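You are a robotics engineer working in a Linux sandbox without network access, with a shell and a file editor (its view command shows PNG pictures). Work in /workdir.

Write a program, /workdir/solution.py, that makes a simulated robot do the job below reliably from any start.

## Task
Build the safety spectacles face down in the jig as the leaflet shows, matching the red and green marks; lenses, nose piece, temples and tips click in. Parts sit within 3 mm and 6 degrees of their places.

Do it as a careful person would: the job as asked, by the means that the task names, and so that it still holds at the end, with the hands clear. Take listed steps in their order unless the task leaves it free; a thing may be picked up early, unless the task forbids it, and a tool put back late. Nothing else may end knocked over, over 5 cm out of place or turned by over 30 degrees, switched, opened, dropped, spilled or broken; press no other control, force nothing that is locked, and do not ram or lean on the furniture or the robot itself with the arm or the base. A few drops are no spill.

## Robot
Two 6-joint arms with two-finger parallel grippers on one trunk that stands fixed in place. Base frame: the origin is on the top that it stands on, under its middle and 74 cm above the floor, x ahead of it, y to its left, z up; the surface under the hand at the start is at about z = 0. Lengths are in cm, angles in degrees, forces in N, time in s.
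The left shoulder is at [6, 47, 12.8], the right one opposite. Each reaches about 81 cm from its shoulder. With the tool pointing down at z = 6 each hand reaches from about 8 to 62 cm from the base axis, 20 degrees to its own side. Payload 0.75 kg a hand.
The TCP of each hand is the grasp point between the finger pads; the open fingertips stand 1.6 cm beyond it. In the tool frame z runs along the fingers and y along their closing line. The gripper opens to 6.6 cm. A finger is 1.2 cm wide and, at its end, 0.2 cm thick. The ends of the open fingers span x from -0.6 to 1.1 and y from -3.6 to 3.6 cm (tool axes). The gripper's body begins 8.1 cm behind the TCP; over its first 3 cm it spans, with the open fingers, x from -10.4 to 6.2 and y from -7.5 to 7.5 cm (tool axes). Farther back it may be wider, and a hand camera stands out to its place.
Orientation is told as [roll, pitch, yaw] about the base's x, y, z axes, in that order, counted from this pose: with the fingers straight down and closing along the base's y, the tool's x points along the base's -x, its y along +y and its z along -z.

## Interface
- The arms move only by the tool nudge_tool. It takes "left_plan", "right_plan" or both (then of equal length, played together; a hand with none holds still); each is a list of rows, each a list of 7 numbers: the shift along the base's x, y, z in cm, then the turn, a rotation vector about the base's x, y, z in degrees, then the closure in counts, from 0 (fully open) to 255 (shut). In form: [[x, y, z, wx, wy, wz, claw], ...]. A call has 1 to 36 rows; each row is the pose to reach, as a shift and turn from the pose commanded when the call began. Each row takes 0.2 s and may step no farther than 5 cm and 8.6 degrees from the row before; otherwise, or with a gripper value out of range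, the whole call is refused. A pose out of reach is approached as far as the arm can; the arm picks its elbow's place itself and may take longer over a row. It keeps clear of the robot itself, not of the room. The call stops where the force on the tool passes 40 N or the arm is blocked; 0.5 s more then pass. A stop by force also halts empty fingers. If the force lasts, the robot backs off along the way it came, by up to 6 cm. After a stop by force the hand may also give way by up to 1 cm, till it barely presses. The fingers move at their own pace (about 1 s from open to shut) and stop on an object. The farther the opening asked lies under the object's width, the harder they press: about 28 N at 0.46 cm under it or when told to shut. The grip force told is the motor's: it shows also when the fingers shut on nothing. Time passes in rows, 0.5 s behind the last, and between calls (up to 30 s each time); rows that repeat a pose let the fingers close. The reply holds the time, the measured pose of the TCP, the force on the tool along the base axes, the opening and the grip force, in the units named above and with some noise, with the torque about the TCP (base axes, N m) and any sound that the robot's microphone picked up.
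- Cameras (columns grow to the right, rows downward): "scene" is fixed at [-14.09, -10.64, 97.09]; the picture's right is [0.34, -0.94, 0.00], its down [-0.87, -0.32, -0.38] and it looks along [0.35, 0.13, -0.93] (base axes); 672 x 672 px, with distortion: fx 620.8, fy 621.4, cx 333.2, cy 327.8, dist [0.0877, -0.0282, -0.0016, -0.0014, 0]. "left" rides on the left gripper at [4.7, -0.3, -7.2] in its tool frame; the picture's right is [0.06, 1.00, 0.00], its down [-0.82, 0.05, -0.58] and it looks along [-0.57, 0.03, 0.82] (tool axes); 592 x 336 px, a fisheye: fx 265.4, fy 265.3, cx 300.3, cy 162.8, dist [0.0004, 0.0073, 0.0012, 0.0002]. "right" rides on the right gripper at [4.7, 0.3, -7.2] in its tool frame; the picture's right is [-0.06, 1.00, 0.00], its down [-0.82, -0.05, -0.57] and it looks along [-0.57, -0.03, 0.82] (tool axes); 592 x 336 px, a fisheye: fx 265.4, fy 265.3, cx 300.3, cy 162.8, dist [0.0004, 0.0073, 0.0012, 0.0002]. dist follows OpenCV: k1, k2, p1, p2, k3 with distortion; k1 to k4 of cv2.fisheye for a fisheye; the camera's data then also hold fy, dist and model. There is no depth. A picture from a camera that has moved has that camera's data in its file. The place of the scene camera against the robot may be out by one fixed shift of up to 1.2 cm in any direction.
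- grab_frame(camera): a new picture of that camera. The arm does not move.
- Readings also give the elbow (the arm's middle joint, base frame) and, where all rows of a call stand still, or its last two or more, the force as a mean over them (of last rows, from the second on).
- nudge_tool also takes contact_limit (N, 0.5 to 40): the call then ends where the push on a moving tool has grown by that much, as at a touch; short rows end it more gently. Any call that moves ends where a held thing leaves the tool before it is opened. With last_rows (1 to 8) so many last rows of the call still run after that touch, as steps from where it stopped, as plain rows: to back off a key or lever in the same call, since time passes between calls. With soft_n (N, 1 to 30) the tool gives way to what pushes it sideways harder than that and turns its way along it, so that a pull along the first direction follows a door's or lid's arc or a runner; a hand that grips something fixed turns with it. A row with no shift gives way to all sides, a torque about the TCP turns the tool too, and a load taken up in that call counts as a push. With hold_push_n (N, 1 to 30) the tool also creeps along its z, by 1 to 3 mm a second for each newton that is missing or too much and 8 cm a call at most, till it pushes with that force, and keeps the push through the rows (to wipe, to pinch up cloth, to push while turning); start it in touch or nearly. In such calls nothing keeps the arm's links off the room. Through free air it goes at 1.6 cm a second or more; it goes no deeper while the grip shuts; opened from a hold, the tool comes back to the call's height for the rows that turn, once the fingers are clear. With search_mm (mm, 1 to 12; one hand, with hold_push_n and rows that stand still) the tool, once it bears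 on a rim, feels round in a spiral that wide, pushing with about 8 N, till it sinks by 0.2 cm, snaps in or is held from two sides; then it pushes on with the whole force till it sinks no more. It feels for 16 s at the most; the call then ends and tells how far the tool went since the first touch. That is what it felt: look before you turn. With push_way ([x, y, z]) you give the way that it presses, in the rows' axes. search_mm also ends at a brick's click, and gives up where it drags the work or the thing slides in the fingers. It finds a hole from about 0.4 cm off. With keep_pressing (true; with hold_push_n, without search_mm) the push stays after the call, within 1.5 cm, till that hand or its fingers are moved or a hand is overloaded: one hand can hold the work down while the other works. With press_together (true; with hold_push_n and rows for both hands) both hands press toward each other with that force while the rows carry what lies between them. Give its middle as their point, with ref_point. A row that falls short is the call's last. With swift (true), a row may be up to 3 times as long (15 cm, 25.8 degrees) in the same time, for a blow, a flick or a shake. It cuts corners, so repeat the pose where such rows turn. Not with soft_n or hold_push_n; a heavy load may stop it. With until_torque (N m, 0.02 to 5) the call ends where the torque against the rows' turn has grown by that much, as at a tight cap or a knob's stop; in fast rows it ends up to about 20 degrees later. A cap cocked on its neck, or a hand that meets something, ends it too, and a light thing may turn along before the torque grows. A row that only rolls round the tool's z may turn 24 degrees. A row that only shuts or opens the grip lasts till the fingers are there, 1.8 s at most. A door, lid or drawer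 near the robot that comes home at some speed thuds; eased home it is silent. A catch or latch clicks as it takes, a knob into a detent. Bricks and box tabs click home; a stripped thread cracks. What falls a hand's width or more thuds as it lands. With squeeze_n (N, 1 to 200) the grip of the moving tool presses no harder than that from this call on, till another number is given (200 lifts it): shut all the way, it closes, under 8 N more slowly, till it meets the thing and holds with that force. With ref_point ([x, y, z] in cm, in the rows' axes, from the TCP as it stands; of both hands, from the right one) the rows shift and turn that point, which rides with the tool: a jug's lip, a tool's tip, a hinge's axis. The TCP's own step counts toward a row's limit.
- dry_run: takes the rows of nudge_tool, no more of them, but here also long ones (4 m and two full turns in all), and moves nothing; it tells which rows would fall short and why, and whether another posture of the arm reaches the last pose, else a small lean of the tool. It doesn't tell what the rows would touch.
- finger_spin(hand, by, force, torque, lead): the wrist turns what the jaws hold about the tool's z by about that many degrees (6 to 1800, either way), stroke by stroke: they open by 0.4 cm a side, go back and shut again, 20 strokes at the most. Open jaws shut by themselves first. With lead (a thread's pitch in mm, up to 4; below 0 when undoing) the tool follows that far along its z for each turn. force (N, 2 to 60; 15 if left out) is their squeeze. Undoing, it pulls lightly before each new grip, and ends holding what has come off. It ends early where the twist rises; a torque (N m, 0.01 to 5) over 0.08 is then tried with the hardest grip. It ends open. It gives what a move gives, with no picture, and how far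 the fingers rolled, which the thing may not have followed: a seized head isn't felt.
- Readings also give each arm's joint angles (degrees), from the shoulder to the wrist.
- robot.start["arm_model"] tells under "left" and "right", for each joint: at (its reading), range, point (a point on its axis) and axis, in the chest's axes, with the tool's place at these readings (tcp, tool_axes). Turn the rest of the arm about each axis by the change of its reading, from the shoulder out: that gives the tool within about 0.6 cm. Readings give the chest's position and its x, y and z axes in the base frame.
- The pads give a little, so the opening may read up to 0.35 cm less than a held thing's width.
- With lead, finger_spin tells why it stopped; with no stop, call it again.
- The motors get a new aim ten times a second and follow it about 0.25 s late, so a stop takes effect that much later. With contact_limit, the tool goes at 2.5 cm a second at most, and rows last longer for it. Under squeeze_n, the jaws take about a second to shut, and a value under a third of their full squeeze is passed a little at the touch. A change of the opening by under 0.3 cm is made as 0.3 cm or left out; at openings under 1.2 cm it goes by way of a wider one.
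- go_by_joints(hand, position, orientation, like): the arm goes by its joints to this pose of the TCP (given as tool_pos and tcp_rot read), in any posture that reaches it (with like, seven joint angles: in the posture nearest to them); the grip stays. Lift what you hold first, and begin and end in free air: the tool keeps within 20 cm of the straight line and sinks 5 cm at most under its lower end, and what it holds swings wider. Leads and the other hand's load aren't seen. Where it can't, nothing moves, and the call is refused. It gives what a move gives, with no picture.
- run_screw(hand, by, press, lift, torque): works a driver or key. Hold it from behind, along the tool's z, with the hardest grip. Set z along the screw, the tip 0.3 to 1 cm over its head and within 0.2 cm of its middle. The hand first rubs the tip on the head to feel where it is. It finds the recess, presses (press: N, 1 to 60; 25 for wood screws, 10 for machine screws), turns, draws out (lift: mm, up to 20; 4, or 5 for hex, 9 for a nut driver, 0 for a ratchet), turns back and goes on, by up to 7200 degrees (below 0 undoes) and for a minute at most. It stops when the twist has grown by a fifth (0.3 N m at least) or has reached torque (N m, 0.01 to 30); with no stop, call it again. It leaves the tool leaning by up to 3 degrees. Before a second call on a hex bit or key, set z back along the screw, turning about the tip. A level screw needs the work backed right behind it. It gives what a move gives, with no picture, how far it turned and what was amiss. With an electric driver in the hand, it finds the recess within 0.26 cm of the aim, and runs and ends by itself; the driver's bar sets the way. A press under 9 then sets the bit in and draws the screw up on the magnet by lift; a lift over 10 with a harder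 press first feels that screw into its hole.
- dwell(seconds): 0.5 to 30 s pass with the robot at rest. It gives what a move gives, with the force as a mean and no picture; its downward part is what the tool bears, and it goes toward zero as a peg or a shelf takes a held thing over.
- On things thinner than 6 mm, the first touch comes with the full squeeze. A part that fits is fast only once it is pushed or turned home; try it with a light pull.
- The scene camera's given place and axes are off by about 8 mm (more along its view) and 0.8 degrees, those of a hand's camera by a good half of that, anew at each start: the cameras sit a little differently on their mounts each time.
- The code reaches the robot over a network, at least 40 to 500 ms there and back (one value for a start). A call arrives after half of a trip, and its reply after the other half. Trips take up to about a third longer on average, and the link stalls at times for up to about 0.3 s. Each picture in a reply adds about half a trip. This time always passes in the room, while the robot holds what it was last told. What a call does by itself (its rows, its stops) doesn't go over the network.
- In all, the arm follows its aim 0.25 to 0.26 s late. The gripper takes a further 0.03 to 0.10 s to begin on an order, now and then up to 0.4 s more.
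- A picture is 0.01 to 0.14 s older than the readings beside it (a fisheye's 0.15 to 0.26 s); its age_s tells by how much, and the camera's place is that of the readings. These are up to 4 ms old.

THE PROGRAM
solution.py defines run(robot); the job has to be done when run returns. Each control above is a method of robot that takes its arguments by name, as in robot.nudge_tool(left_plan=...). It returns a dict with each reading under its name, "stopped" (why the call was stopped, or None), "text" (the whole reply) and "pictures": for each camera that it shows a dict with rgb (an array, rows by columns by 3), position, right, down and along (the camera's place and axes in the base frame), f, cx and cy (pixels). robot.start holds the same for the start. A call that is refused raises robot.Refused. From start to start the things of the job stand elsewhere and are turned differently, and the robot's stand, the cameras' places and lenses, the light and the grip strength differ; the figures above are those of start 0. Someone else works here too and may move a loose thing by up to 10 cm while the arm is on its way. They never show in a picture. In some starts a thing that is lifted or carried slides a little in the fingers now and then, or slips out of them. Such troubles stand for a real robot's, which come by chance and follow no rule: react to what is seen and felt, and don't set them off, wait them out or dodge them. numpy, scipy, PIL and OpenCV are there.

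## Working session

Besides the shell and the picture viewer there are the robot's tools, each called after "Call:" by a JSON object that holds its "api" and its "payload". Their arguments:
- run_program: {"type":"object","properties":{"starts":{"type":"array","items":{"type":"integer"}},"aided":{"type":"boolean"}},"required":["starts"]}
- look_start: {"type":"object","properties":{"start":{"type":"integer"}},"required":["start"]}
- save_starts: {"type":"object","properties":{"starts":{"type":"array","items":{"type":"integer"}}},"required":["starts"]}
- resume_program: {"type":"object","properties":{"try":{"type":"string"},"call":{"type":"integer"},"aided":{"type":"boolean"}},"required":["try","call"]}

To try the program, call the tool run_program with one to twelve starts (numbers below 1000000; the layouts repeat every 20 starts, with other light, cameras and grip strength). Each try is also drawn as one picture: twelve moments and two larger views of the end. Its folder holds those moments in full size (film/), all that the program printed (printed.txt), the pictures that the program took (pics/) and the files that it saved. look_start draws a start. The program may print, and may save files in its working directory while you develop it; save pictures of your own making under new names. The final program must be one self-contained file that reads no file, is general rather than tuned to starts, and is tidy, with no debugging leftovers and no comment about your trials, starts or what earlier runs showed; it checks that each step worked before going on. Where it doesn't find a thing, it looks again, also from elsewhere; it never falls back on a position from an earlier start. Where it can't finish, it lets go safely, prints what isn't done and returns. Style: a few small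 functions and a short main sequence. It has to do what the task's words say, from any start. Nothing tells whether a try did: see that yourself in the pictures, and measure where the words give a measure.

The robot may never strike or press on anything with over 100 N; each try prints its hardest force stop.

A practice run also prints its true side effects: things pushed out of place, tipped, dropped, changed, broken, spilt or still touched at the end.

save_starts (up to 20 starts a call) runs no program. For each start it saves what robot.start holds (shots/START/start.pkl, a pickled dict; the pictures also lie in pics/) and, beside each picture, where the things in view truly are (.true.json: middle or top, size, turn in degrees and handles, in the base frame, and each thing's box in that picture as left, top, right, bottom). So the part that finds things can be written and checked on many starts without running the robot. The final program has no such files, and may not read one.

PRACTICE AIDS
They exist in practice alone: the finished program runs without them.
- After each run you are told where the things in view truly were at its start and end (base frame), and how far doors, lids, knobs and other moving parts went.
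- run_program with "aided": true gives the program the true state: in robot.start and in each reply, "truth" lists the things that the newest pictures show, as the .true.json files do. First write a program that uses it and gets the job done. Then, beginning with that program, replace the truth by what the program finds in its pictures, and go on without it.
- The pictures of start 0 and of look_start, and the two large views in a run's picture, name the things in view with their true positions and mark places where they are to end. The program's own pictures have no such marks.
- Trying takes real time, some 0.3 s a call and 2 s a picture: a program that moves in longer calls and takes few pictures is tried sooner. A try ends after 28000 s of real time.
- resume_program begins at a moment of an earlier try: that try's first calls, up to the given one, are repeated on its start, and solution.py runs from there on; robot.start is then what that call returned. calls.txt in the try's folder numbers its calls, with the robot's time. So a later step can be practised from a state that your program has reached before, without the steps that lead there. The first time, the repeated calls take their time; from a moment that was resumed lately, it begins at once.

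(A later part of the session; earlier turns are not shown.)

View /workdir/runs/037_start95/film.png

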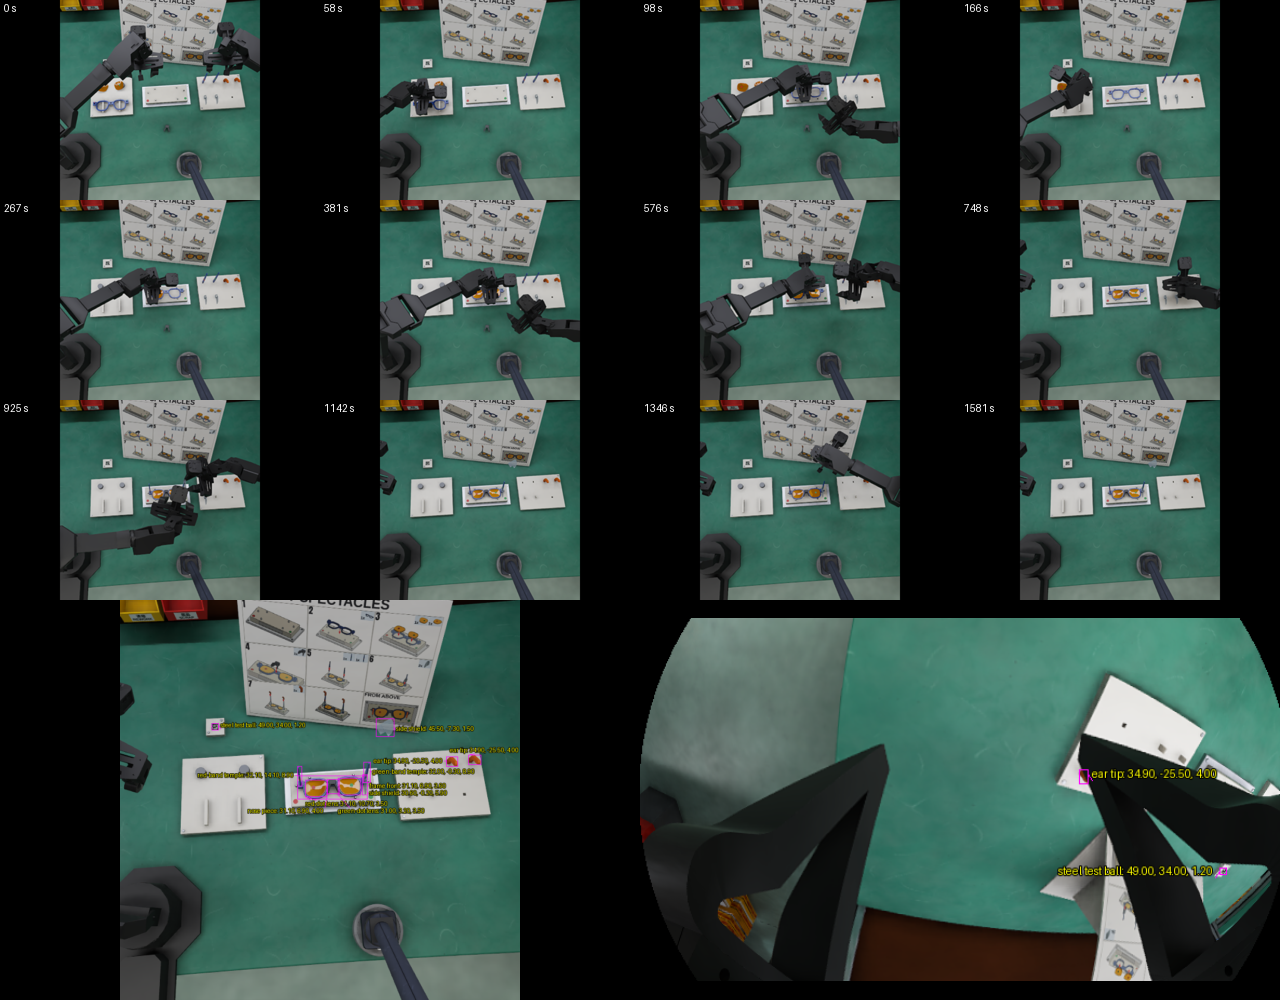

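```bash
cd /workdir; wc src/*.py; cat src/6_arm.py
```

```text
   80   301  2283 src/1_math.py
  222  1524 11668 src/2_shapes.py
  100   775  6152 src/3_view.py
  168   969  8362 src/4_world.py
  138  1178  9256 src/5_find.py
  276  1813 14125 src/6_arm.py
  237  1760 13748 src/7_cell.py
  391  2208 17164 src/8_skills.py
 1612 10528 82758 total


# ---------------------------------------------------------------- arms

JOINTS = [0, 1, 3, 4, 5, 6]
UPPER_ARM, FOREARM, HAND, REACH = np.array([5.95, 0, 30]), 30., 20., 60.3
LIMITS = np.radians([(-154, 154), (-99, 69), (15, 159), (-154, 154), (8, 125), (-173, 173)]).T
SLACK = np.array([.12, .9, .3, .25, .25, .25])  # degrees that a joint lets its aim run ahead before it follows
PAD = np.array([.33, 0, 1.7])  # the middle of the fingertips' ends in the tool frame
FULL_WIDTH = 6.6


def hold(point, turn=(0, 0, 0)):
    """The tool's pose with its fingertips at that point."""
    return pose(point, turn) @ DOWN @ pose(-PAD)


def backed(T, share=1.):
    """The tool's pose on its way to a grip or from it."""
    return raised(T @ pose((0, 0, -2.5 * share)), 1.5 * share)


class JointOffsets(Body):
    """True less told joint angles, in radians."""

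    def __init__(self, world, name):
        super().__init__(world, name, None)
        self.angles = np.zeros(6)

    def correct(self, errors):
        self.angles = self.angles + errors


class Arm(Body):
    """An arm's geometry with its gripper and camera; T is the tool's true pose."""

    def __init__(self, start, world, side):
        model = start['arm_model'][side]
        self.world, self.side = world, side
        self.shoulder = np.add(model['point'][1], start['chest position'])
        self.signs = np.where([1, 0, 0, 1, 0, 1], np.sign(model['axis'][0][2]), 1)
        self.fingers, self.gripper = {s: finger_shape(s) for s in (1, -1)}, gripper_shape()
        self.housing = Bulk([(self.gripper, np.eye(4))])
        self.read(start)
        self.offsets = JointOffsets(world, side + ' joints')
        super().__init__(world, side + ' hand', self.told)
        effect = np.zeros((len(world.cov), 6))
        effect[self.offsets.slot], effect[self.slot] = np.eye(6), self.twists(self.angles)
        effect *= np.radians([.8, .8, 1, 2.5, 2, 2.5])
        world.cov += effect @ effect.T
        world.loosen(self, .1, .2)
        eye = View(start['pictures'][side]).T
        self.camera = world.put(Body(world, side + ' camera', eye), self, eye)
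        world.loosen(self.camera, (.32, .32, .8), .45)

    def read(self, reply):
        self.told = pose(reply[self.side + '_tool_pos'], reply[self.side + '_tcp_rot']) @ DOWN
        self.angles = np.radians(reply[self.side + '_joint angles'])[JOINTS]
        self.width = reply[self.side + '_grip_width']
        self.force = np.array(reply[self.side + '_contact_force'])

    def links(self, angles):
        """The frame after each joint, with the number of the axis that it turns about."""
        T = np.eye(4)
        for offset, axis, angle in zip((self.shoulder, 0, UPPER_ARM, (0, 0, FOREARM), 0, 0), (2, 1, 1, 2, 1, 2),
                                       angles * self.signs):
            link, i, j = np.eye(4), (axis + 1) % 3, (axis + 2) % 3
            link[:3, 3], link[[i, i, j, j], [i, j, i, j]] = offset, (np.cos(angle), -np.sin(angle), np.sin(angle), np.cos(angle))
            T = T @ link
            yield T, axis

    def tool(self, angles):
        return list(self.links(angles))[-1][0] @ pose((0, 0, HAND))

    def twists(self, angles):
        return np.transpose([adjoint(T)[:, 3 + axis] for T, axis in self.links(angles)]) * self.signs

    def jacobian(self):
        """Shift and turn of the tool, in cm and degrees, for a degree of each joint."""
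        twists = adjoint(pose(-self.told[:3, 3])) @ self.twists(self.angles)
        return np.vstack([np.radians(twists[:3]), twists[3:]])

    def posture(self, T, spare=0.):
        """The told joint angles that put the tool truly at T; None if that is out of reach or too near the mast."""
        wrist = apply(T, (0, 0, -HAND)) - self.shoulder
        upper, span, out = norm(UPPER_ARM), norm(wrist), norm(wrist[:2])
        nearest = self.shoulder[:2] + wrist[:2] * np.clip(-self.shoulder[:2] @ wrist[:2] / out ** 2, 0, 1)
        if not 16 < span < upper + FOREARM or out < 10 or norm(nearest) < 8:
            return None
        crook, swing = np.arctan2(UPPER_ARM[0], UPPER_ARM[2]), np.arctan2(wrist[1], wrist[0])
        lean = np.arctan2(out, wrist[2]) - np.arccos((upper ** 2 + span ** 2 - FOREARM ** 2) / (2 * upper * span)) - crook
        bend = np.arccos((span ** 2 - upper ** 2 - FOREARM ** 2) / (2 * upper * FOREARM)) + crook
        turn = Rotation.from_euler('ZY', (swing, lean + bend)).inv() * Rotation.from_matrix(T[:3, :3])
        angles = np.r_[swing, lean, bend, turn.as_euler('ZYZ')] * self.signs - self.offsets.angles
        span = np.sqrt(upper ** 2 + FOREARM ** 2 + 2 * upper * FOREARM * np.cos(angles[2] - crook))
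        inside = (angles > LIMITS[0] + spare / 8) & (angles < LIMITS[1] - spare / 8)
        return angles if inside.all() and span < REACH - 2.3 * spare else None

    def follow(self):
        """Carries the hand, and what rides on it, on to the latest reading."""
        told, angles = self.told, self.angles
        self.read(self.world.reading)
        before, after = (self.tool(q + self.offsets.angles) @ inv(self.tool(q)) @ T
                         for T, q in ((told, angles), (self.told, self.angles)))
        step = after @ inv(before)
        self.world.move(self, step, self.offsets, self.twists(self.angles + self.offsets.angles)
                        - adjoint(step) @ self.twists(angles + self.offsets.angles))
        way = gap(self.told, told)
        far = min(1, norm(way[:3]) / 15 + norm(way[3:]) / 45) ** .5
        self.world.loosen(self, .012 + .08 * far, .05 + .15 * far)

    def jaws(self, width):
        return [(shape, pose((0, s * width / 2, 0))) for s, shape in self.fingers.items()]

    def solids(self):
        return [(shape, self.T @ T) for shape, T in self.jaws(self.width)] + [(self.gripper, self.T)]

    def load(self):
        return [body for body in self.world.riders(self) if body.shape]

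    def bulk(self, width):
        """The gripper at that opening with what it holds, in the tool frame."""
        return Bulk(self.jaws(width) + [(self.gripper, np.eye(4))] + [(b.shape, inv(self.T) @ b.T) for b in self.load()])

    def clears(self, obstacles, T, width, margin=.8):
        return obstacles.room(self.housing, T, margin + .2) > margin and obstacles.room(Bulk(self.jaws(width)), T, .1) > .03

    def strain(self, *poses):
        """How awkward the worst of these poses is for the arm."""
        postures = [self.posture(T, 1) for T in poses]
        return max(np.inf if q is None else 1.5 + abs(q) @ (0, 0, -.8, .3, 0, .5) + 8 * max(0, 1 - q[2]) for q in postures)

    def route(self, goal):
        """Postures that lead to the goal clear of things: ways grow from both ends, mostly upward, till two of them join."""
        obstacles, bulk, random = self.world.obstacles(self), self.bulk(self.width), self.world.random
        ends = [(T, obstacles.room(bulk, T, 2.5) - .15) for T in (self.T, goal)]

        def leg(a, b):
            return np.linspace(a, b, int(norm((b - a) * (28, 28, 24, 17, 17, 17))) + 2)

        def clear(a, b):
            return all(obstacles.room(bulk, T, 2.6) > min(margin, *(room + margin * norm(gap(T, E)[:3]) / 16 for E, room in ends))
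                       for T in (self.tool(q + self.offsets.angles) for q in random.permutation(leg(a, b))))

        def straightened(stops):
            k = next((k for k in range(len(stops) - 1, 1, -1) if clear(stops[0], stops[k])), 1)
            return [leg(stops[0], stops[k])] + (straightened(stops[k:]) if k < len(stops) - 1 else [])

        ways = [[self.angles]], [[self.posture(goal)]]
        expect(ways[1][0][0] is not None, f'the {self.side} hand does not reach there')
        for k, margin in enumerate(2.5 * .998 ** np.arange(1000)):
            way, other = (side[random.integers(len(side))] for side in (ways[k % 2], ways[1 - k % 2]))
            if k:
                T, size = self.tool(way[-1] + self.offsets.angles), random.uniform(.2, min(2, .8 + k / 60))
                shift, turn = random.normal((0, 0, 5), 2) * size, random.normal(0, 4, 3) * size
                way = way + [self.posture(pose(shift) @ T @ pose((0, 0, -2 * size), turn), .2)]
                if way[-1] is None or not clear(*way[-2:]):
                    continue
                ways[k % 2].append(way)
            if clear(way[-1], other[-1]):
                return np.vstack(straightened((way + other[::-1])[::(1, -1)[k % 2]]))
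        raise Trouble(f'no clear way for the {self.side} hand')


class Hand(Arm):
    """Moves an arm and looks through its camera."""

    def __init__(self, robot, world, side):
        super().__init__(robot.start, world, side)
        self.robot, self.claw, self.parked = robot, 0, False
        self.lag = np.zeros(6)  # how far each joint's aim is ahead within its slack
        self.lead = np.zeros(3)  # how far the aim has run ahead since the tool last stood free

    def listen(self, reply):
        self.world.clicked |= any(word in str(reply.get('heard')) for word in ('snap', 'click'))
        return reply

    def look(self, *watched):
        """Takes a picture; what a hand holds and the watched parts may turn out to have shifted."""
        view = View(self.listen(self.robot.grab_frame(camera=self.side))['pictures'][self.side])
        self.follow()
        bodies = [body for body in self.world.bodies if body.shape and body.tracked]
        doubts = [(body, ((.25 * k, .03, .25 * k), (1, 7 * k, 1), body.base.T @ pose(PAD)))
                  for body in bodies if isinstance(body.base, Hand) for k in (1, 3)]
        self.world.observe(view, self.camera, bodies, doubts + [(body, (.25, 2.5)) for body in watched])
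        return view

    def play(self, rows, **options):
        """Runs rows of shift and turn from the present aim, and notes how far the tool now lags behind it."""
        told, lag = self.told, self.jacobian() @ self.lag
        plan = [[*map(float, row), self.claw] for row in rows]
        reply = self.world.reading = self.listen(self.robot.nudge_tool(**{self.side + '_plan': plan}, **options))
        self.follow()
        short = np.array(rows[-1]) - gap(self.told, told)
        self.lag = np.clip(np.linalg.lstsq(self.jacobian(), lag + short, rcond=1e-3)[0], -SLACK, SLACK)
        self.lead = self.lead + short[:3]
        self.stopped, self.parked = reply['stopped'], False
        if self.stopped:
            self.lag, self.lead = np.zeros(6), np.zeros(3)
            expect('left the tool' not in self.stopped, 'it slipped out of the fingers')

    def shift(self, way):
        """Moves the aim by a shift and a turn."""
        way = np.r_[way, np.zeros(6 - len(way))]
        rows = int(max(norm(way[:3]) / 2, norm(way[3:]) / 6)) + 1
        self.play([way * k / rows for k in range(1, min(rows, 36) + 1)])

    def grip(self, width, force=200):
        """Opens or shuts the fingers to that width, with no more than that force."""
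        self.claw = int(np.clip(255 * (1 - width / FULL_WIDTH), 0, 255))
        self.play([np.zeros(6)] * 4, squeeze_n=force)

    def step(self, goal):
        """Moves towards a pose, taking up the slack of the joints that have to turn back."""
        jacobian, way = self.jacobian(), gap(goal, self.T)
        turns = np.linalg.lstsq(jacobian, way, rcond=1e-3)[0]
        wanted = SLACK * np.clip(turns / (.08 + .05 * SLACK), -1, 1)
        self.shift(way + jacobian @ np.where((wanted - self.lag) * turns > 0, wanted - self.lag, 0))

    def go(self, goal, within=.4, tries=10):
        """Brings the tool straight to a pose, till the fingertips lie within that of their place along each axis."""
        self.lead = np.zeros(3)
        for _ in range(tries):
            if abs(apply(goal, PAD) - apply(self.T, PAD)).max() < within and norm(gap(goal, self.T)[3:]) < 1 + 3 * within:
                return True
            self.step(goal)
            if self.stopped or self.force[2] > 11 or norm(self.force) > 20:
                self.ease()
                break
        return False

    def sink(self, body, goal, pace, push, give=3., care=0):
        """Lowers the tool without turning it and steers the body that rides on it to the goal's place.

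        With care it goes slower while it is off to a side. It ends at a click, once it pushes that much harder,
        is pushed aside hard, or once the aim has run ahead by `give`.
        """
        limit, lead = max(self.force[2], 1) + push, self.lead[2]
        while (way := goal[:3, 3] - body.T[:3, 3])[2] < -.03 and not self.world.clicked:
            off = norm(way[:2]) + 1e-9
            self.shift([*way[:2] * np.clip(.04 / off, .5, 1), -np.clip(-way[2] - care * off, .05, pace)])
            if self.stopped or self.force[2] > limit or norm(self.force[:2]) > 22 or lead - self.lead[2] > give:
                break

    def feel(self):
        """Lets the robot feel round for the hole under what it holds, and push it in."""
        self.play([np.zeros(6)] * 5, hold_push_n=10, push_way=[0, 0, -1], search_mm=2.5)

    def relax(self):
        """Takes back what the aim has run ahead, so that the tool presses no more; friction holds part of a long lead."""
        self.shift(-self.lead * min(1, .5 + .6 / (norm(self.lead) + 1e-9)))
        self.ease()

    def ease(self):
        """Gives way to whatever the tool bears hard on."""
        for _ in range(3):
            if norm(self.force) > 11:
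                self.shift(self.force / 30)

    def lift(self, height):
        start = self.T
        for up in np.linspace(.7, height, int(height / 1.2) + 1):
            self.step(raised(start, up))

    def withdraw(self):
        start = self.T
        for share in (.2, .5, 1):
            self.step(backed(start, share))

    def travel(self, goal, within=.6):
        """Takes the tool to a pose by a clear way."""
        poses = [self.tool(q) for q in self.route(goal)]
        for k in range(0, len(poses) - 1, 24):
            self.play([gap(T, poses[k]) for T in poses[k + 1:k + 25]])
            expect(not self.stopped, f'the {self.side} hand was stopped: {self.stopped}')
        self.go(goal, within, tries=4)
```

```bash
cd /workdir; cat src/7_cell.py
```

```text
# ---------------------------------------------------------------- the cell

# A pinch closes along the y of its frame, the fingertips `depth` beyond its origin. It serves best at `pitch`; with none, it
# only serves to lay the part down elsewhere.
Pinch = namedtuple('Pinch', 'origin turn width depth cost pitch', defaults=[None])
# A part's outline usually has about that `area`; on a table it rests at one of its `rolls`. At `mouth` over its seat it first
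# meets what takes it. If it has `play`, it drops into place from that far aside and from under `low`; if not, it is held
# till it clicks.
Kind = namedtuple('Kind', 'material area rolls mouth play low pinches')
ALONG_X, ALONG_Y, ALONG_Z = (0, 0, 90), (0, 0, 0), (90, 0, 0)
FRAME = Kind('blue', 18, (0,), .6, .25, .85, (
    Pinch((BRIDGE_X, 0, .3), ALONG_X, 1.26, .1, 0, -12), *(Pinch((0, 3.3 * s, .3), ALONG_X, 4.8, .1, 4, -12) for s in (1, -1))))
LENS = Kind('amber', 15, (0,), .25, .2, 1.1, (
    Pinch((0, 0, .3), ALONG_X, 3.89, .05, 0, -15), *(Pinch((0, 0, .3), (0, 0, yaw), 5., .05, 5) for yaw in (-40, 0, 40))))
NOSE = Kind('grey', 4, (0,), .52, 0, 0, (
    Pinch((.15, 0, .5), ALONG_Y, 1.52, .2, 0, -10), Pinch((.1, 0, .19), ALONG_Z, 1.42, .35, 2),
    *(Pinch((.2, .22 * s, .22), (45 * s, 0, 0), 1.72, .3, 2) for s in (1, -1)),
    *(Pinch((-.91, .85 * s, .4), ALONG_X, 2.97, .35, 6) for s in (1, -1))))
TEMPLE = Kind('blue', 5, (90, -90), .82, 0, 0, (
    Pinch((0, 0, 3.6), ALONG_Y, .39, .6, 0, -35), Pinch((0, 0, 3.4), ALONG_X, .88, .35, 1, -40),
    Pinch((0, 0, 4.8), ALONG_X, .88, .35, 3, -40), Pinch((0, 0, 7.5), ALONG_X, .72, .35, 9, -40)))
SHIELD = Kind('clear', 8, (90, -90), 10.45, .4, 7.5, (
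    Pinch((-1.38, 0, .85), ALONG_X, 4.02, .35, 0, -40), Pinch((0, 0, 1.2), ALONG_Y, .78, .4, 4, -35),
    Pinch((-1.25, 0, 1.8), ALONG_Z, 3.6, .35, 4)))
TIP = Kind('orange', 4, (90, -90), 1.66, 0, 0, (
    Pinch((0, 0, 1.2), ALONG_X, 1.01, .35, 0, -50), Pinch((0, 0, 1.2), ALONG_Y, .61, .5, 4, -50),
    Pinch((-1.11, 0, 3.78), (-40, 0, 90), .98, .35, 4)))


class Part(Body):
    """A part of the spectacles, which belongs at `place` on `home`. Its shape is None while it has to be found."""

    def __init__(self, world, name, kind, model, home, place):
        super().__init__(world, name, np.eye(4))
        self.kind, self.model, self.home, self.place = kind, model, home, place
        self.colour, self.radius = name.split()[0], norm(np.ptp(model.wire, axis=0)) / 2
        self.clicked, self.rolls = False, kind.rolls
        self.tries = self.jams = 0  # in all, and failed ones in the seat
        self.missed = []  # the grips that have failed since it was last taken

    def seat(self, offset=(0, 0, 0)):
        return self.home.T @ pose(np.add(self.place, offset))

    def height(self):
        return (inv(self.seat()) @ self.T)[2, 3]

    def mouth(self):
        """How high over its seat the held part first meets what takes it; with a lens, the fingers may do so before."""
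        if self.kind is not LENS:
            return self.kind.mouth
        return max(self.kind.mouth, .4 - apply(inv(self.T) @ self.base.T, Bulk(self.base.jaws(0)).wire)[:, 2].min())

    def near_seat(self, aside, above, turn):
        way = gap(inv(self.seat()) @ self.T, np.eye(4))
        return bool(self.shape) and norm(way[:2]) < aside and abs(way[2]) < above and norm(way[3:]) < turn

    def supports(self):
        """The parts that it is built on."""
        return [*self.home.supports(), self.home] if isinstance(self.home, Part) else []

    def seen(self):
        return (self.match or 0) > (.5 if self.kind in (FRAME, LENS) else .3)

    def done(self):
        if self.kind is FRAME or self.kind is SHIELD:
            return not isinstance(self.base, Hand) and self.near_seat(*((.25, .17, 2.5) if self.kind is FRAME else (.3, .3, 9)))
        return self.clicked


class Cell:
    """The robot's two hands, the bench and the parts, these in the order in which they go in."""

    def __init__(self, robot):
        self.robot, self.world, self.parts = robot, World(robot.start), []
        world = self.world
        self.hands = [Hand(robot, world, side) for side in ('left', 'right')]
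        self.overhead = Body(world, 'scene camera', View(robot.start['pictures']['scene']).T)
        world.loosen(self.overhead, (.7, .7, 1.3), .6)
        Body(world, 'stand', np.eye(4), stand_shape()).tracked = False
        self.bench = Body(world, 'bench', pose((26, 0, 0)), bench_shape())
        world.loosen(self.bench, (6, 9, .1), (.05, .05, 1))
        self.leaflet = Body(world, 'leaflet', np.eye(4))
        frame = self.frame = self.add('frame', FRAME, frame_shape(), self.bench, (0, 0, 3.01),
                                      (-3.5, 25.02, 2.4), (.4, .3, .03), (.5, .5, 2))
        for colour, side in SIDES.items():
            self.add(colour + ' lens', LENS, lens_shape(colour), frame, (0, RIM_Y * side, .29), (6, 25.02 + 5 * side, 2.6))
        self.add('nose piece', NOSE, nose_shape(), frame, (BRIDGE_X, 0, .59), (-3, -30.02, 1.43))
        temples = {side: self.add(colour + ' temple', TEMPLE, temple_shape(colour), frame, (SOCKET_X, SOCKET_Y * side, .28),
                                  (4.97, -20.02 + 2.5 * side, .6), .03, (.5, 1, 1)) for colour, side in reversed(SIDES.items())}
        for colour, side in reversed(SIDES.items()):
            self.add(colour + ' side shield', SHIELD, shield_shape(), temples[side], (0, 0, .8),
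                     (-2.5, -20.02 + 2.5 * side, 1.43), .02, (.5, .5, 2))
        for colour, side in SIDES.items():
            self.add(colour + ' side ear tip', TIP, tip_shape(), temples[side], (0, 0, 9.59),
                     (5.03, -30.02 - 2.5 * side, 1.43), .03, (1, 3, 2))

    def add(self, name, kind, model, home, place, holder, *play):
        """A part is first looked for at its holder in the tray; where that leaves it little play, by its edges."""
        part = self.world.put(Part(self.world, name, kind, model, home, place), self.bench, self.bench.T @ pose(holder))
        if play:
            part.shape = model
            self.world.loosen(part, *play)
        self.parts.append(part)
        return part

    def settle(self):
        """Finds the bench and the leaflet from above, then lets each hand find itself against the bench."""
        world, leaflet, pictures = self.world, self.leaflet, self.robot.start['pictures']
        world.fit(View(pictures['scene']), self.overhead, [self.bench])
        for hand in self.hands:
            world.fit(View(pictures[hand.side]), hand.camera, [hand])
        world.put(leaflet, self.bench, self.bench.T @ pose((16, -6, 0))).shape = leaflet_shape()
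        view, known = self.survey(), world.remember()
        world.loosen(leaflet, (3, 6, .2), (.3, 1, 12))
        world.fit(view, self.overhead, [leaflet])
        found = leaflet.T
        world.recall(known)
        leaflet.T, leaflet.tracked = found, False
        for hand in reversed(self.hands):
            self.face(self.use(hand), apply(self.bench.T, (0, hand.shoulder[1] / 3, 2)), 26, 0, [])
            hand.look()

    def survey(self):
        """A picture from the scene camera with the hands out of the way."""
        for hand in self.hands:
            self.park(hand)
        view = View(self.robot.grab_frame(camera='scene')['pictures']['scene'])
        self.world.fit(view, self.overhead, [self.bench])
        return view

    def nudged(self):
        """Admits that the frame may have shifted between its pins."""
        self.world.loosen(self.frame, (.04, .04, .005), (.03, .05, .3))

    def level(self):
        """A frame that is between the pins lies flat on the jig."""
        world, frame = self.world, self.frame
        x, y, *_, yaw = gap(frame.T, frame.seat())
        world.move(frame, pose((x, y, 0)) @ frame.seat() @ pose(turn=(0, 0, yaw)) @ inv(frame.T))
        for part in world.riders(frame):
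            world.loosen(world.put(part, part.base, part.T), .02, .1 if part is frame else 1)
        self.nudged()

    def park(self, hand):
        if not hand.parked:
            side = np.sign(hand.shoulder[1])
            hand.travel(hold((27, 44 * side, 24), (0, 0, -20 * side)), 2)
            hand.parked = True

    def use(self, hand):
        """Clears the bench for this hand."""
        for other in self.hands:
            if other is not hand:
                self.park(other)
        return hand

    def face(self, hand, target, distance, tilt, earlier):
        """Brings the hand's camera to see a point, across the lines of sight from the earlier places; False if it cannot."""
        eye, lines = (inv(hand.T) @ hand.camera.T)[:3, 3], [(place - target) / norm(place - target) for place in earlier]
        obstacles, bulk, choices = self.world.obstacles(hand), hand.bulk(FULL_WIDTH), []
        for yaw, pitch, far in product(range(0, 360, 20), range(-45, 16, 15), (distance, distance + 4, distance + 8)):
            T = pose(target, (0, pitch, yaw)) @ DOWN @ pose(-eye - far * np.array([-.37, 0, .93]))
            angles, sight = hand.posture(T, .5), (apply(T, eye) - target) / far
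            if angles is not None and all(norm(sight - line) > .5 for line in lines) and (room := obstacles.room(bulk, T, 2.5)) > 1.8:
                hidden = 1.5 - obstacles.distance(target + np.linspace(2.5, far, 30)[:, None] * sight, 1.5)
                alike = sum((sight[:2] @ line[:2]) ** 2 for line in lines)
                choices.append((norm(angles - hand.angles) / 2 + abs(pitch - tilt) / 30 + far / 5 + hidden + 8 * alike - room, T))
        if choices:
            hand.travel(min(choices, key=lambda choice: choice[0])[1], 1.2)
            if hand.width < FULL_WIDTH - .5:
                hand.grip(FULL_WIDTH)
        return bool(choices)

    def helpers(self, hand, target):
        """The other hand, if it can watch this one's work from the side."""
        return [other for other in self.hands if other is not hand and self.face(other, target, 17, -30, [hand.camera.T[:3, 3]])]

    def sighting(self, part, target, distance, earlier=()):
        """What the nearer hand sees of a part at a point, first from above, then from the side; None if it cannot look."""
        hand = self.use(min(self.hands, key=lambda h: norm(h.shoulder - target) + 6 * h.parked))
        if self.face(hand, target, distance, -30 * bool(earlier), [sighting.eye[:3, 3] for sighting in earlier]):
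            return Sighting(self.world, hand.look(), hand.camera, part)

    def leads(self, part):
        """Places where a lost part may be: where it was, and what the scene camera and the hands show of its colour."""
        last = np.append(part.T[:2, 3], np.clip(part.T[2, 3], 1, 3))
        if part.kind is not NOSE or part.base is not self.bench:
            yield last
        yield from Sighting(self.world, self.survey(), self.overhead, part).places(last, 100)[:3]
        stations = [np.array((x, y, 1.)) for x in (9, 25, 40) for y in (-38, -14, 10, 34)]
        for station in sorted(stations, key=lambda station: norm(station - last)):
            if sighting := self.sighting(part, station, 28):
                yield from sighting.places(station, 16)[:2]

    def examine(self, part, place):
        """Looks at a place from three or four sides; if the part is made out there, it is known from then on."""
        sightings = []
        while len(sightings) < 4 and (sighting := self.sighting(part, place, 11 + 2.2 * part.radius, sightings)):
            sightings.append(sighting)
            near = sighting.places(place, 6 + part.radius)
            if len(sightings) < 3 and not near:
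                return False
            place = near[0] if len(sightings) == 1 else place
            if len(sightings) > 2 and self.make_out(part, sightings, place):
                return True
        return len(sightings) == 2 and self.make_out(part, sightings, place)

    def make_out(self, part, sightings, place):
        """Of the poses in which the part's outline fits, takes the one in which its edges do so best, if any."""
        now = self.world.remember()
        trials = [(share / 2 + match, memory) for T, share in recognise(part, sightings, place, self.world.random)
                  for match, memory in [self.trial(part, T, sightings, place)] if match > .5]
        self.world.recall(max(trials, key=lambda trial: trial[0], default=(0, now))[1])
        return bool(trials)

    def trial(self, part, T, sightings, place):
        """Lays the part on the edges in one sighting after another; tells how well that went, and the world as it then is."""
        world, matches = self.world, []
        for sighting in sightings:
            world.recall(sighting.memory)
            world.move(part, T @ inv(part.T))
            world.put(part, self.bench, T).shape = part.model
            world.loosen(part, (.12, .12, .1), 3, pose_from_axes(place, sighting.eye[:3, :3].T))
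            world.fit(sighting.view, sighting.camera, [part])
            T, matches = part.T, matches + [part.match or 0]
        if part.kind is TEMPLE and abs(T[2, 1]) > .85:  # it lies on its flat side, which its edges hardly tell
            world.move(part, T @ pose(turn=(0, 0, -np.degrees(np.arctan(T[2, 0] / T[2, 1])))) @ inv(T))
        sunk = -world.obstacles(part, self.leaflet).distance(apply(part.T, part.model.wire), 0)
        world.move(part, pose((0, 0, sunk)))
        world.loosen(part, .1, 2)
        twin = {sighting.dot(part) for sighting in sightings} - {None} == {False}  # the other lens, upside down
        return np.mean(matches) - max(0, sunk - .3) - twin, world.remember()

    def find(self, part):
        expect(any(self.examine(part, place) for place in self.leads(part)), 'it is nowhere to be seen')
```

```bash
cd /workdir; cat src/8_skills.py
```

```text
# ---------------------------------------------------------------- choosing grips

# T is the tool's pose on the part. The grip lasts down to `slide` over the seat; if that is None, it does not get there.
Grip = namedtuple('Grip', 'cost hand T pinch opening slide')
TRIES = 12
LIFT = 3.5
DETOUR = 35  # what it costs to lay a part down and take it anew
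ASIDE = [(0, 0), (0, 0), (0, .07), (0, -.07), (-.08, 0), (.08, 0), (0, .13), (0, -.13),
         (-.1, -.1), (.1, .1), (-.1, .1), (.1, -.1)]  # from the seat, try by try
YIELD = .055  # how far an arm gives way outward as it comes to bear on the frame


def laid(T, roll, slant):
    """The turn nearest to that roll in which a part, held by this grip, leaves the hand no more slanted than that."""
    along = (pose(turn=(roll, 0, 0)) @ T)[:3, 2]
    axis, tilt = np.cross(-along, (0, 0, 1)), np.radians(max(0, lean(-along) - slant))
    return screw((0, 0, 0, *axis / (norm(axis) + 1e-9) * tilt)) @ pose(turn=(roll, 0, 0)), tilt


def pinches(cell, part):
    """The pinches on a part and on what has clicked into it, each with its frame on the part."""
    for rider in cell.world.riders(part):
        if rider is part or rider.clicked:
            yield from ((pinch, inv(part.T) @ rider.T @ pose(pinch.origin, pinch.turn)) for pinch in rider.kind.pinches)


def grips(cell, part):
    """All the grips that a hand reaches, each with its cost."""
    for (pinch, origin), flip, pitch in product(pinches(cell, part), (0, 180), range(-180, 180, 5)):
        T = origin @ hold((0, 0, 0), (0, pitch, flip)) @ pose((0, 0, pinch.depth))
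        pick, slant = part.T @ T, lean(-(part.T @ T)[:3, 2])
        for hand in cell.hands if slant < 62 else ():
            cost = pinch.cost + max(0, slant - 45) / 5 + hand.strain(pick, backed(pick), raised(pick, LIFT))
            if cost == np.inf:
                continue
            cost += 6 * sum(missed.pinch is pinch and missed.T[:3, 2] @ T[:3, 2] > .97 for missed in part.missed)
            costs = {slide: 1.5 * slide + abs(pitch - pinch.pitch) / 8 + hand.strain(*seat_poses(part, T, slide))
                     for slide in ((2.5, 6.5) if part.kind is SHIELD else (.25,)) if pinch.pitch and abs(pitch) < 66}
            costs[None] = DETOUR + 14 * min(laid(T, roll, 45)[1] for roll in part.rolls) + slant / 20
            for slide, (shallow, margin) in product(costs, ((0, 1.4), (0, .7), (.15, .7), (.3, .7), (.45, .7), (.6, .7))):
                if costs[slide] < np.inf and shallow < pinch.depth + .3:
                    yield Grip(cost + costs[slide] + 6 * shallow - margin, hand, T @ pose((0, 0, -shallow)), pinch,
                               pinch.width + margin, slide)


def seat_poses(part, T, slide):
    low = part.seat((0, 0, slide)) @ T
    return low, backed(low), part.seat((0, 0, part.kind.mouth + 2.5)) @ T


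def cheapest_grip(cell, part):
    others = cell.world.obstacles(part, *cell.hands)
    own = Bulk([(rider.shape, inv(part.T) @ rider.T) for rider in cell.world.riders(part) if rider.shape])
    for grip in sorted(grips(cell, part), key=lambda grip: grip.cost):
        hand, pick, seat = grip.hand, part.T @ grip.T, seat_poses(part, grip.T, grip.slide) if grip.slide else ()
        if (all(hand.clears(others, T, grip.opening) for T in (pick, backed(pick)))
                and all(hand.clears(others, T, grip.opening, 1.1) for T in seat)
                and hand.clears(own, grip.T, grip.pinch.width + .3)):
            return grip
    return Grip(np.inf, *[None] * 5)


def choose_grip(cell, part):
    grip = cheapest_grip(cell, part)
    if grip.slide or part.kind is not TEMPLE:
        return grip
    part.T = part.T @ pose(turn=(0, 0, 180))  # a temple is the same either way round
    return cheapest_grip(cell, part)


def grip_if(cell, part, moved, T):
    """The best grip on a part, were that other part, or itself, at pose T."""
    moved.T, T = T, moved.T
    grip, moved.T = choose_grip(cell, part), T
    return grip


def next_part(cell):
    """The first part that is not in yet; of a pair, the one that has failed less, is lost, or leaves better grips for both."""
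    def cost(first, second):
        return choose_grip(cell, first).cost + grip_if(cell, second, first, first.seat()).cost

    def turn(part):
        return part.base not in cell.hands, [p.kind for p in cell.parts].index(part.kind), part.tries // 4, bool(part.shape)

    waiting = sorted((part for part in cell.parts if not part.done()), key=turn)
    pair = [part for part in waiting if turn(part) == turn(waiting[0]) and part.shape and part.base is cell.bench]
    if len(pair) == 2 and cost(*pair[::-1]) < cost(*pair) - 1:
        return pair[1]
    return waiting[0] if waiting else None


# ---------------------------------------------------------------- handling parts

def confirm(hand, part):
    """Looks whether the part still lies where it is thought to."""
    hand.look(part)
    if not part.seen():
        part.shape = None
        raise Trouble('it is not where it was')


def holds(hand, part):
    return part.base is hand and hand.width > part.grip.pinch.width / 2 - .05


def close_on(hand, grip):
    """Shuts the fingers; True if they have the part. A wide part may shoot out, so it is squeezed hard only once it is held right."""
    hand.ease()
    wide = grip.pinch.width > 1.1
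    hand.grip(0, 10 if wide else 200)
    if wide and grip.slide and abs(hand.width - grip.pinch.width) < .6:
        hand.grip(0)
    return (-.55 if grip.slide else -.8) < hand.width - grip.pinch.width < .3


def take(cell, part):
    grip = part.grip = choose_grip(cell, part)
    if not grip.hand:
        part.shape = None
        raise Trouble('there is no room to grip it')
    hand = cell.use(grip.hand)
    hand.grip(grip.opening)
    hand.travel(backed(part.T @ grip.T))
    confirm(hand, part)
    expect(not part.done(), 'it is in its seat after all')
    hand.go(backed(part.T @ grip.T, .4), .25)
    confirm(hand, part)
    hand.go(pick := part.T @ grip.T, .09, tries=14)
    if part.missed and hand.force[2] < 5 and not hand.clears(cell.world.obstacles(part, hand), raised(pick, -.2), grip.opening):
        hand.sink(hand, raised(pick, -.6), .12, 4, give=1)  # down to what it lies on
    part.missed.append(grip)
    if not close_on(hand, grip):
        hand.grip(grip.opening)
        hand.withdraw()
        cell.world.loosen(part, .3, 4)
        raise Trouble('the fingers missed it')
    part.base = hand
    aside = apply(inv(hand.T) @ part.T @ grip.T, PAD)[1]
    cell.world.move(part, pose(-aside * hand.T[:3, 1]))
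    cell.world.loosen(part, (.08, .04, .08), (2, 3, 2), hand.T @ pose(PAD))
    hand.lift(LIFT)
    check_load(cell, part)
    part.missed = []


def check_load(cell, part, helpers=()):
    hand = part.base
    expect(holds(hand, part), 'it slipped out of the fingers')
    cell.world.loosen(part, (.02, .005, .02), (.2, 1, .2), hand.T @ pose(PAD))
    for onlooker in (hand, *helpers):
        onlooker.look(*part.supports())


def carried(part, offset):
    """The tool's pose that brings the part that far from its seat."""
    return part.seat(offset) @ inv(part.T) @ part.base.T


def reaches_seat(cell, part):
    """Whether the frame is still in the jig, and the hand can bring the part to its seat as it lies in the fingers."""
    hand, slide, obstacles = part.base, part.grip.slide, cell.world.obstacles(*cell.hands)
    return slide and (part is cell.frame or cell.frame.near_seat(.6, .6, 8)) and all(
        hand.posture(T) is not None and obstacles.room(hand.housing, T) > 0 for T in seat_poses(part, inv(part.T) @ hand.T, slide))


def hover(cell, part, aside, helpers):
    """Brings the part just over the mouth of its seat, from above, so that the joints' slack is taken up."""
    hand, mouth = part.base, part.mouth()
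    hand.go(carried(part, (*aside, mouth + 2.5)), .3)
    check_load(cell, part, helpers)
    expect(reaches_seat(cell, part), 'it cannot be brought to its seat like this')
    hand.step(carried(part, (*aside, mouth + 2.1)))
    hand.sink(part, part.seat((*aside, mouth + 1.5)), .25, 10)
    if norm(gap(part.seat(), part.T)[3:]) > .7:
        hand.step(carried(part, (*aside, min(part.height() - .2, mouth + 1.3))))
    hand.sink(part, part.seat((*aside, mouth + .9)), .25, 10)
    check_load(cell, part, helpers)
    hand.sink(part, part.seat((*aside, mouth + .25)), .2, 10, care=8)
    hand.lead = np.zeros(3)


def lay(hand, part, aside):
    """Lowers the frame till it touches, and a lens till it nearly does."""
    hand.sink(part, part.seat((*aside, part.mouth() + .15 if part.kind is LENS else 0)), .12, 3, give=.25)


def thread(hand, part, aside):
    """Slides a shield down its temple."""
    if engage(hand, part, aside):
        hand.sink(part, part.seat((*aside, part.grip.slide)), .55, 4)


def plug(hand, part, aside):
    """Pushes a part in till it clicks. Feeling round may turn it in the fingers or bend a temple, so that comes last."""
    if not engage(hand, part, aside) and part.jams and part.kind is not TIP:
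        hand.relax()
        hand.feel()
    if part.near_seat(.35, part.kind.mouth - .17, 10):
        hand.sink(part, part.seat((*aside, -.5)), .25, 28, give=6)


def engage(hand, part, aside):
    """Lowers a part lightly into the mouth of its seat; False if it stays on the edge."""
    hand.sink(part, part.seat((*aside, part.kind.mouth - .35)), .13, 5, give=1)
    return hand.world.clicked or part.height() < part.kind.mouth - .17


def back_out(cell, part):
    hand = part.base
    hand.lift(max(1, part.kind.mouth + 2.5 - part.height()))
    cell.world.loosen(part, (.05, .01, .05), (.5, 2, .5), hand.T @ pose(PAD))


def insert(cell, part):
    """Tries the part in its seat, each time a little farther from where that is seen to be, and lets it go there."""
    hand, mouth = part.base, part.kind.mouth
    enter = {FRAME: lay, LENS: lay, SHIELD: thread}.get(part.kind, plug)
    cell.use(hand).travel(carried(part, (0, 0, mouth + 2.7)))
    helpers = cell.helpers(hand, part.seat((0, 0, mouth + .5))[:3, 3])
    inward = (hand.shoulder - part.T[:3, 3])[:2]
    for aside in np.multiply(ASIDE, 1 + part.jams % 3 / 2) + YIELD * inward / norm(inward) * (part.kind in (NOSE, TEMPLE)):
        hover(cell, part, aside, helpers)
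        enter(hand, part, aside)
        hand.relax()
        if part is not cell.frame:
            cell.nudged()
        if part.kind.play and not cell.world.clicked:
            check_load(cell, part, helpers)
        if cell.world.clicked or part.near_seat(part.kind.play, part.kind.low, 7):
            return leave(cell, part, helpers)
        back_out(cell, part)
    part.jams += 1
    raise Trouble('it does not go in')


def let_go(part, base):
    hand, part.base = part.base, base
    hand.grip(part.grip.opening)
    hand.withdraw()


def leave(cell, part, helpers):
    """Lets go of a part in or over its seat, and looks where it has come to rest."""
    hand = part.base
    let_go(part, part.home)
    cell.world.move(part, part.seat() @ inv(part.T))
    for rider in cell.world.riders(part):
        cell.world.loosen(cell.world.put(rider, rider.base, rider.T), .03, 1)
    if not cell.world.clicked:
        cell.world.loosen(part, (.08, .08, .1), 1)
    inspect(cell, part, (hand, *helpers))


def inspect(cell, part, onlookers):
    """Looks at a part at its seat. Unless it has clicked it must show well there, if need be from more sides, or counts as lost."""
    clicked, eyes, proof = cell.world.clicked, [], 0
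    for k, hand in enumerate([*onlookers, onlookers[0], onlookers[0]]):
        if k >= len(onlookers) and (clicked or proof > .35 or not cell.face(cell.use(hand), part.T[:3, 3], 15, -30, eyes)):
            break
        hand.look(*part.supports(), *[part] * (not clicked))
        eyes.append(hand.camera.T[:3, 3])
        proof += max(0, (part.match or 0) - .35)
    if not (clicked or proof > .35):
        part.shape = None


def press(cell, lens):
    """Pushes a lens home with the shut fingertips, drawing it to the middle of its rim as they bear on it."""
    hand = lens.grip.hand
    touch = raised(lens.grip.T, .25)
    spot = pose((lens.T - lens.seat())[:3, 3]) @ lens.seat() @ touch
    cell.use(hand).grip(0)
    hand.travel(raised(spot, 2), .3)
    hand.step(raised(spot, 1.4))
    hand.sink(hand, raised(spot, .3), .25, 10)
    hand.lead = np.zeros(3)
    hand.sink(hand, raised(spot, -.8), .2, 3)
    hand.sink(hand, raised(lens.seat() @ touch, -.8), .3, 25, give=6, care=5)
    hand.relax()
    hand.lift(3)
    if cell.world.clicked:
        cell.world.put(lens, lens.home, lens.seat())
    cell.world.loosen(lens, *((.03, 1) if cell.world.clicked else (.2, 3)))
    cell.nudged()
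    inspect(cell, lens, [hand])


def resting_places(cell, part):
    """Free places on the table where the hand can lay its part, in random order: cost, the tool's pose, the part's at rest."""
    hand, grip, random = part.base, inv(part.T) @ part.base.T, cell.world.random
    obstacles, bulk = cell.world.obstacles(hand), hand.bulk(part.grip.opening)
    drops = np.linspace(-3, 3, 20000).clip(0)  # if the fingers find no room, it is let go from a little higher
    for drop, (x, y, yaw, slant) in zip(drops, random.uniform((9, -48, 0, 25), (48, 48, 360, 70), (len(drops), 4))):
        spot, roll = pose((x, y, 0), (0, 0, yaw)), random.choice(part.rolls)
        turn, tilt = laid(grip, roll, slant)
        rest, tilted = (raised(spot @ T, -apply(T, part.model.wire)[:, 2].min()) for T in (pose(turn=(roll, 0, 0)), turn))
        tool, around = raised(tilted @ grip, drop), apply(rest, part.model.wire) * (1, 1, 0) + (0, 0, 3)
        cost = hand.strain(tool, raised(tool, 3)) + 25 * (tilt + drop) + norm(rest[:3, 3] - cell.bench.T[:3, 3]) / 15
        if (cost < np.inf and obstacles.distance(around, 3) > 2.8 and hand.clears(obstacles, raised(tool, .4), part.grip.opening)
                and obstacles.room(bulk, raised(tool, 2.5), 3) > 2):
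            yield cost, tool, rest


def best_place(cell, part):
    """The tool's pose that lays the part where it is best taken up again; if no place serves, it is to be turned over next."""
    choices = []
    for cost, tool, rest in sorted(islice(resting_places(cell, part), 200), key=lambda place: place[0])[:100]:
        if sum(direct for _, direct, _, _ in choices) < 5:
            again = grip_if(cell, part, part, rest)
            choices.append((cost + again.cost, bool(again.slide), rest, tool))
    expect(choices, 'there is no free place to lay it down')
    _, direct, rest, tool = min(choices, key=lambda choice: choice[0])
    if not direct:
        part.rolls = [-90 * round(rest[2, 1])]
    return tool


def set_down(cell, part):
    hand, goal = part.base, best_place(cell, part)
    hand.travel(raised(goal, 2.5))
    hand.look()
    hand.step(raised(goal, 1.5))
    hand.sink(hand, raised(goal, .6), .3, 10)
    hand.lead = np.zeros(3)
    hand.sink(hand, raised(goal, -1), .2, 4.5, give=.5)
    hand.relax()
    let_go(part, None)
    part.shape = None


def mount(cell, part):
    """Brings one part from wherever it is into its seat, or at least into a better position for that."""
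    cell.world.clicked = False
    if not part.shape:
        cell.find(part)
    if part.base in cell.hands or not (part.done() or part.kind is LENS and part.near_seat(.2, .25, 5)):
        if part.base not in cell.hands:
            take(cell, part)
        if not reaches_seat(cell, part):
            return set_down(cell, part)
        insert(cell, part)
    if part.kind is LENS and not cell.world.clicked and part.near_seat(.8, .6, 10):
        press(cell, part)
    part.clicked = cell.world.clicked
    expect(part.done(), 'it is not in its seat')
    if part is cell.frame:
        cell.level()


def recover(cell, part):
    """After a trouble the hand gets clear of the seat; what has left it lies there or has to be found again."""
    hand = part.base
    if hand in cell.hands:
        hand.grip(0)
        at_seat = part.near_seat(.6, part.kind.mouth + .5, 15)
        if cell.world.clicked or at_seat and not holds(hand, part):
            leave(cell, part, ())
        elif at_seat:
            back_out(cell, part)
        elif not holds(hand, part):
            part.base = part.shape = None
            hand.lift(3)
    part.clicked = cell.world.clicked


def attempt(cell, step, thing):
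    """Runs a step; True unless it met with trouble."""
    try:
        step(cell, thing)
        return True
    except (Trouble, cell.robot.Refused) as trouble:
        print(f'{thing.name}: {trouble}')
        return False


def run(robot):
    cell = Cell(robot)
    cell.settle()
    while (part := next_part(cell)) and part.tries + 2 * part.jams < TRIES:
        part.tries += 1
        if not attempt(cell, mount, part):
            attempt(cell, recover, part)
    if part and part.base in cell.hands:
        attempt(cell, set_down, part)
    for hand in cell.hands:
        attempt(cell, Cell.park, hand)
    missing = [part.name for part in cell.parts if not part.done()]
    print('Not done: ' + ', '.join(missing) if missing else 'The spectacles are built.')
```

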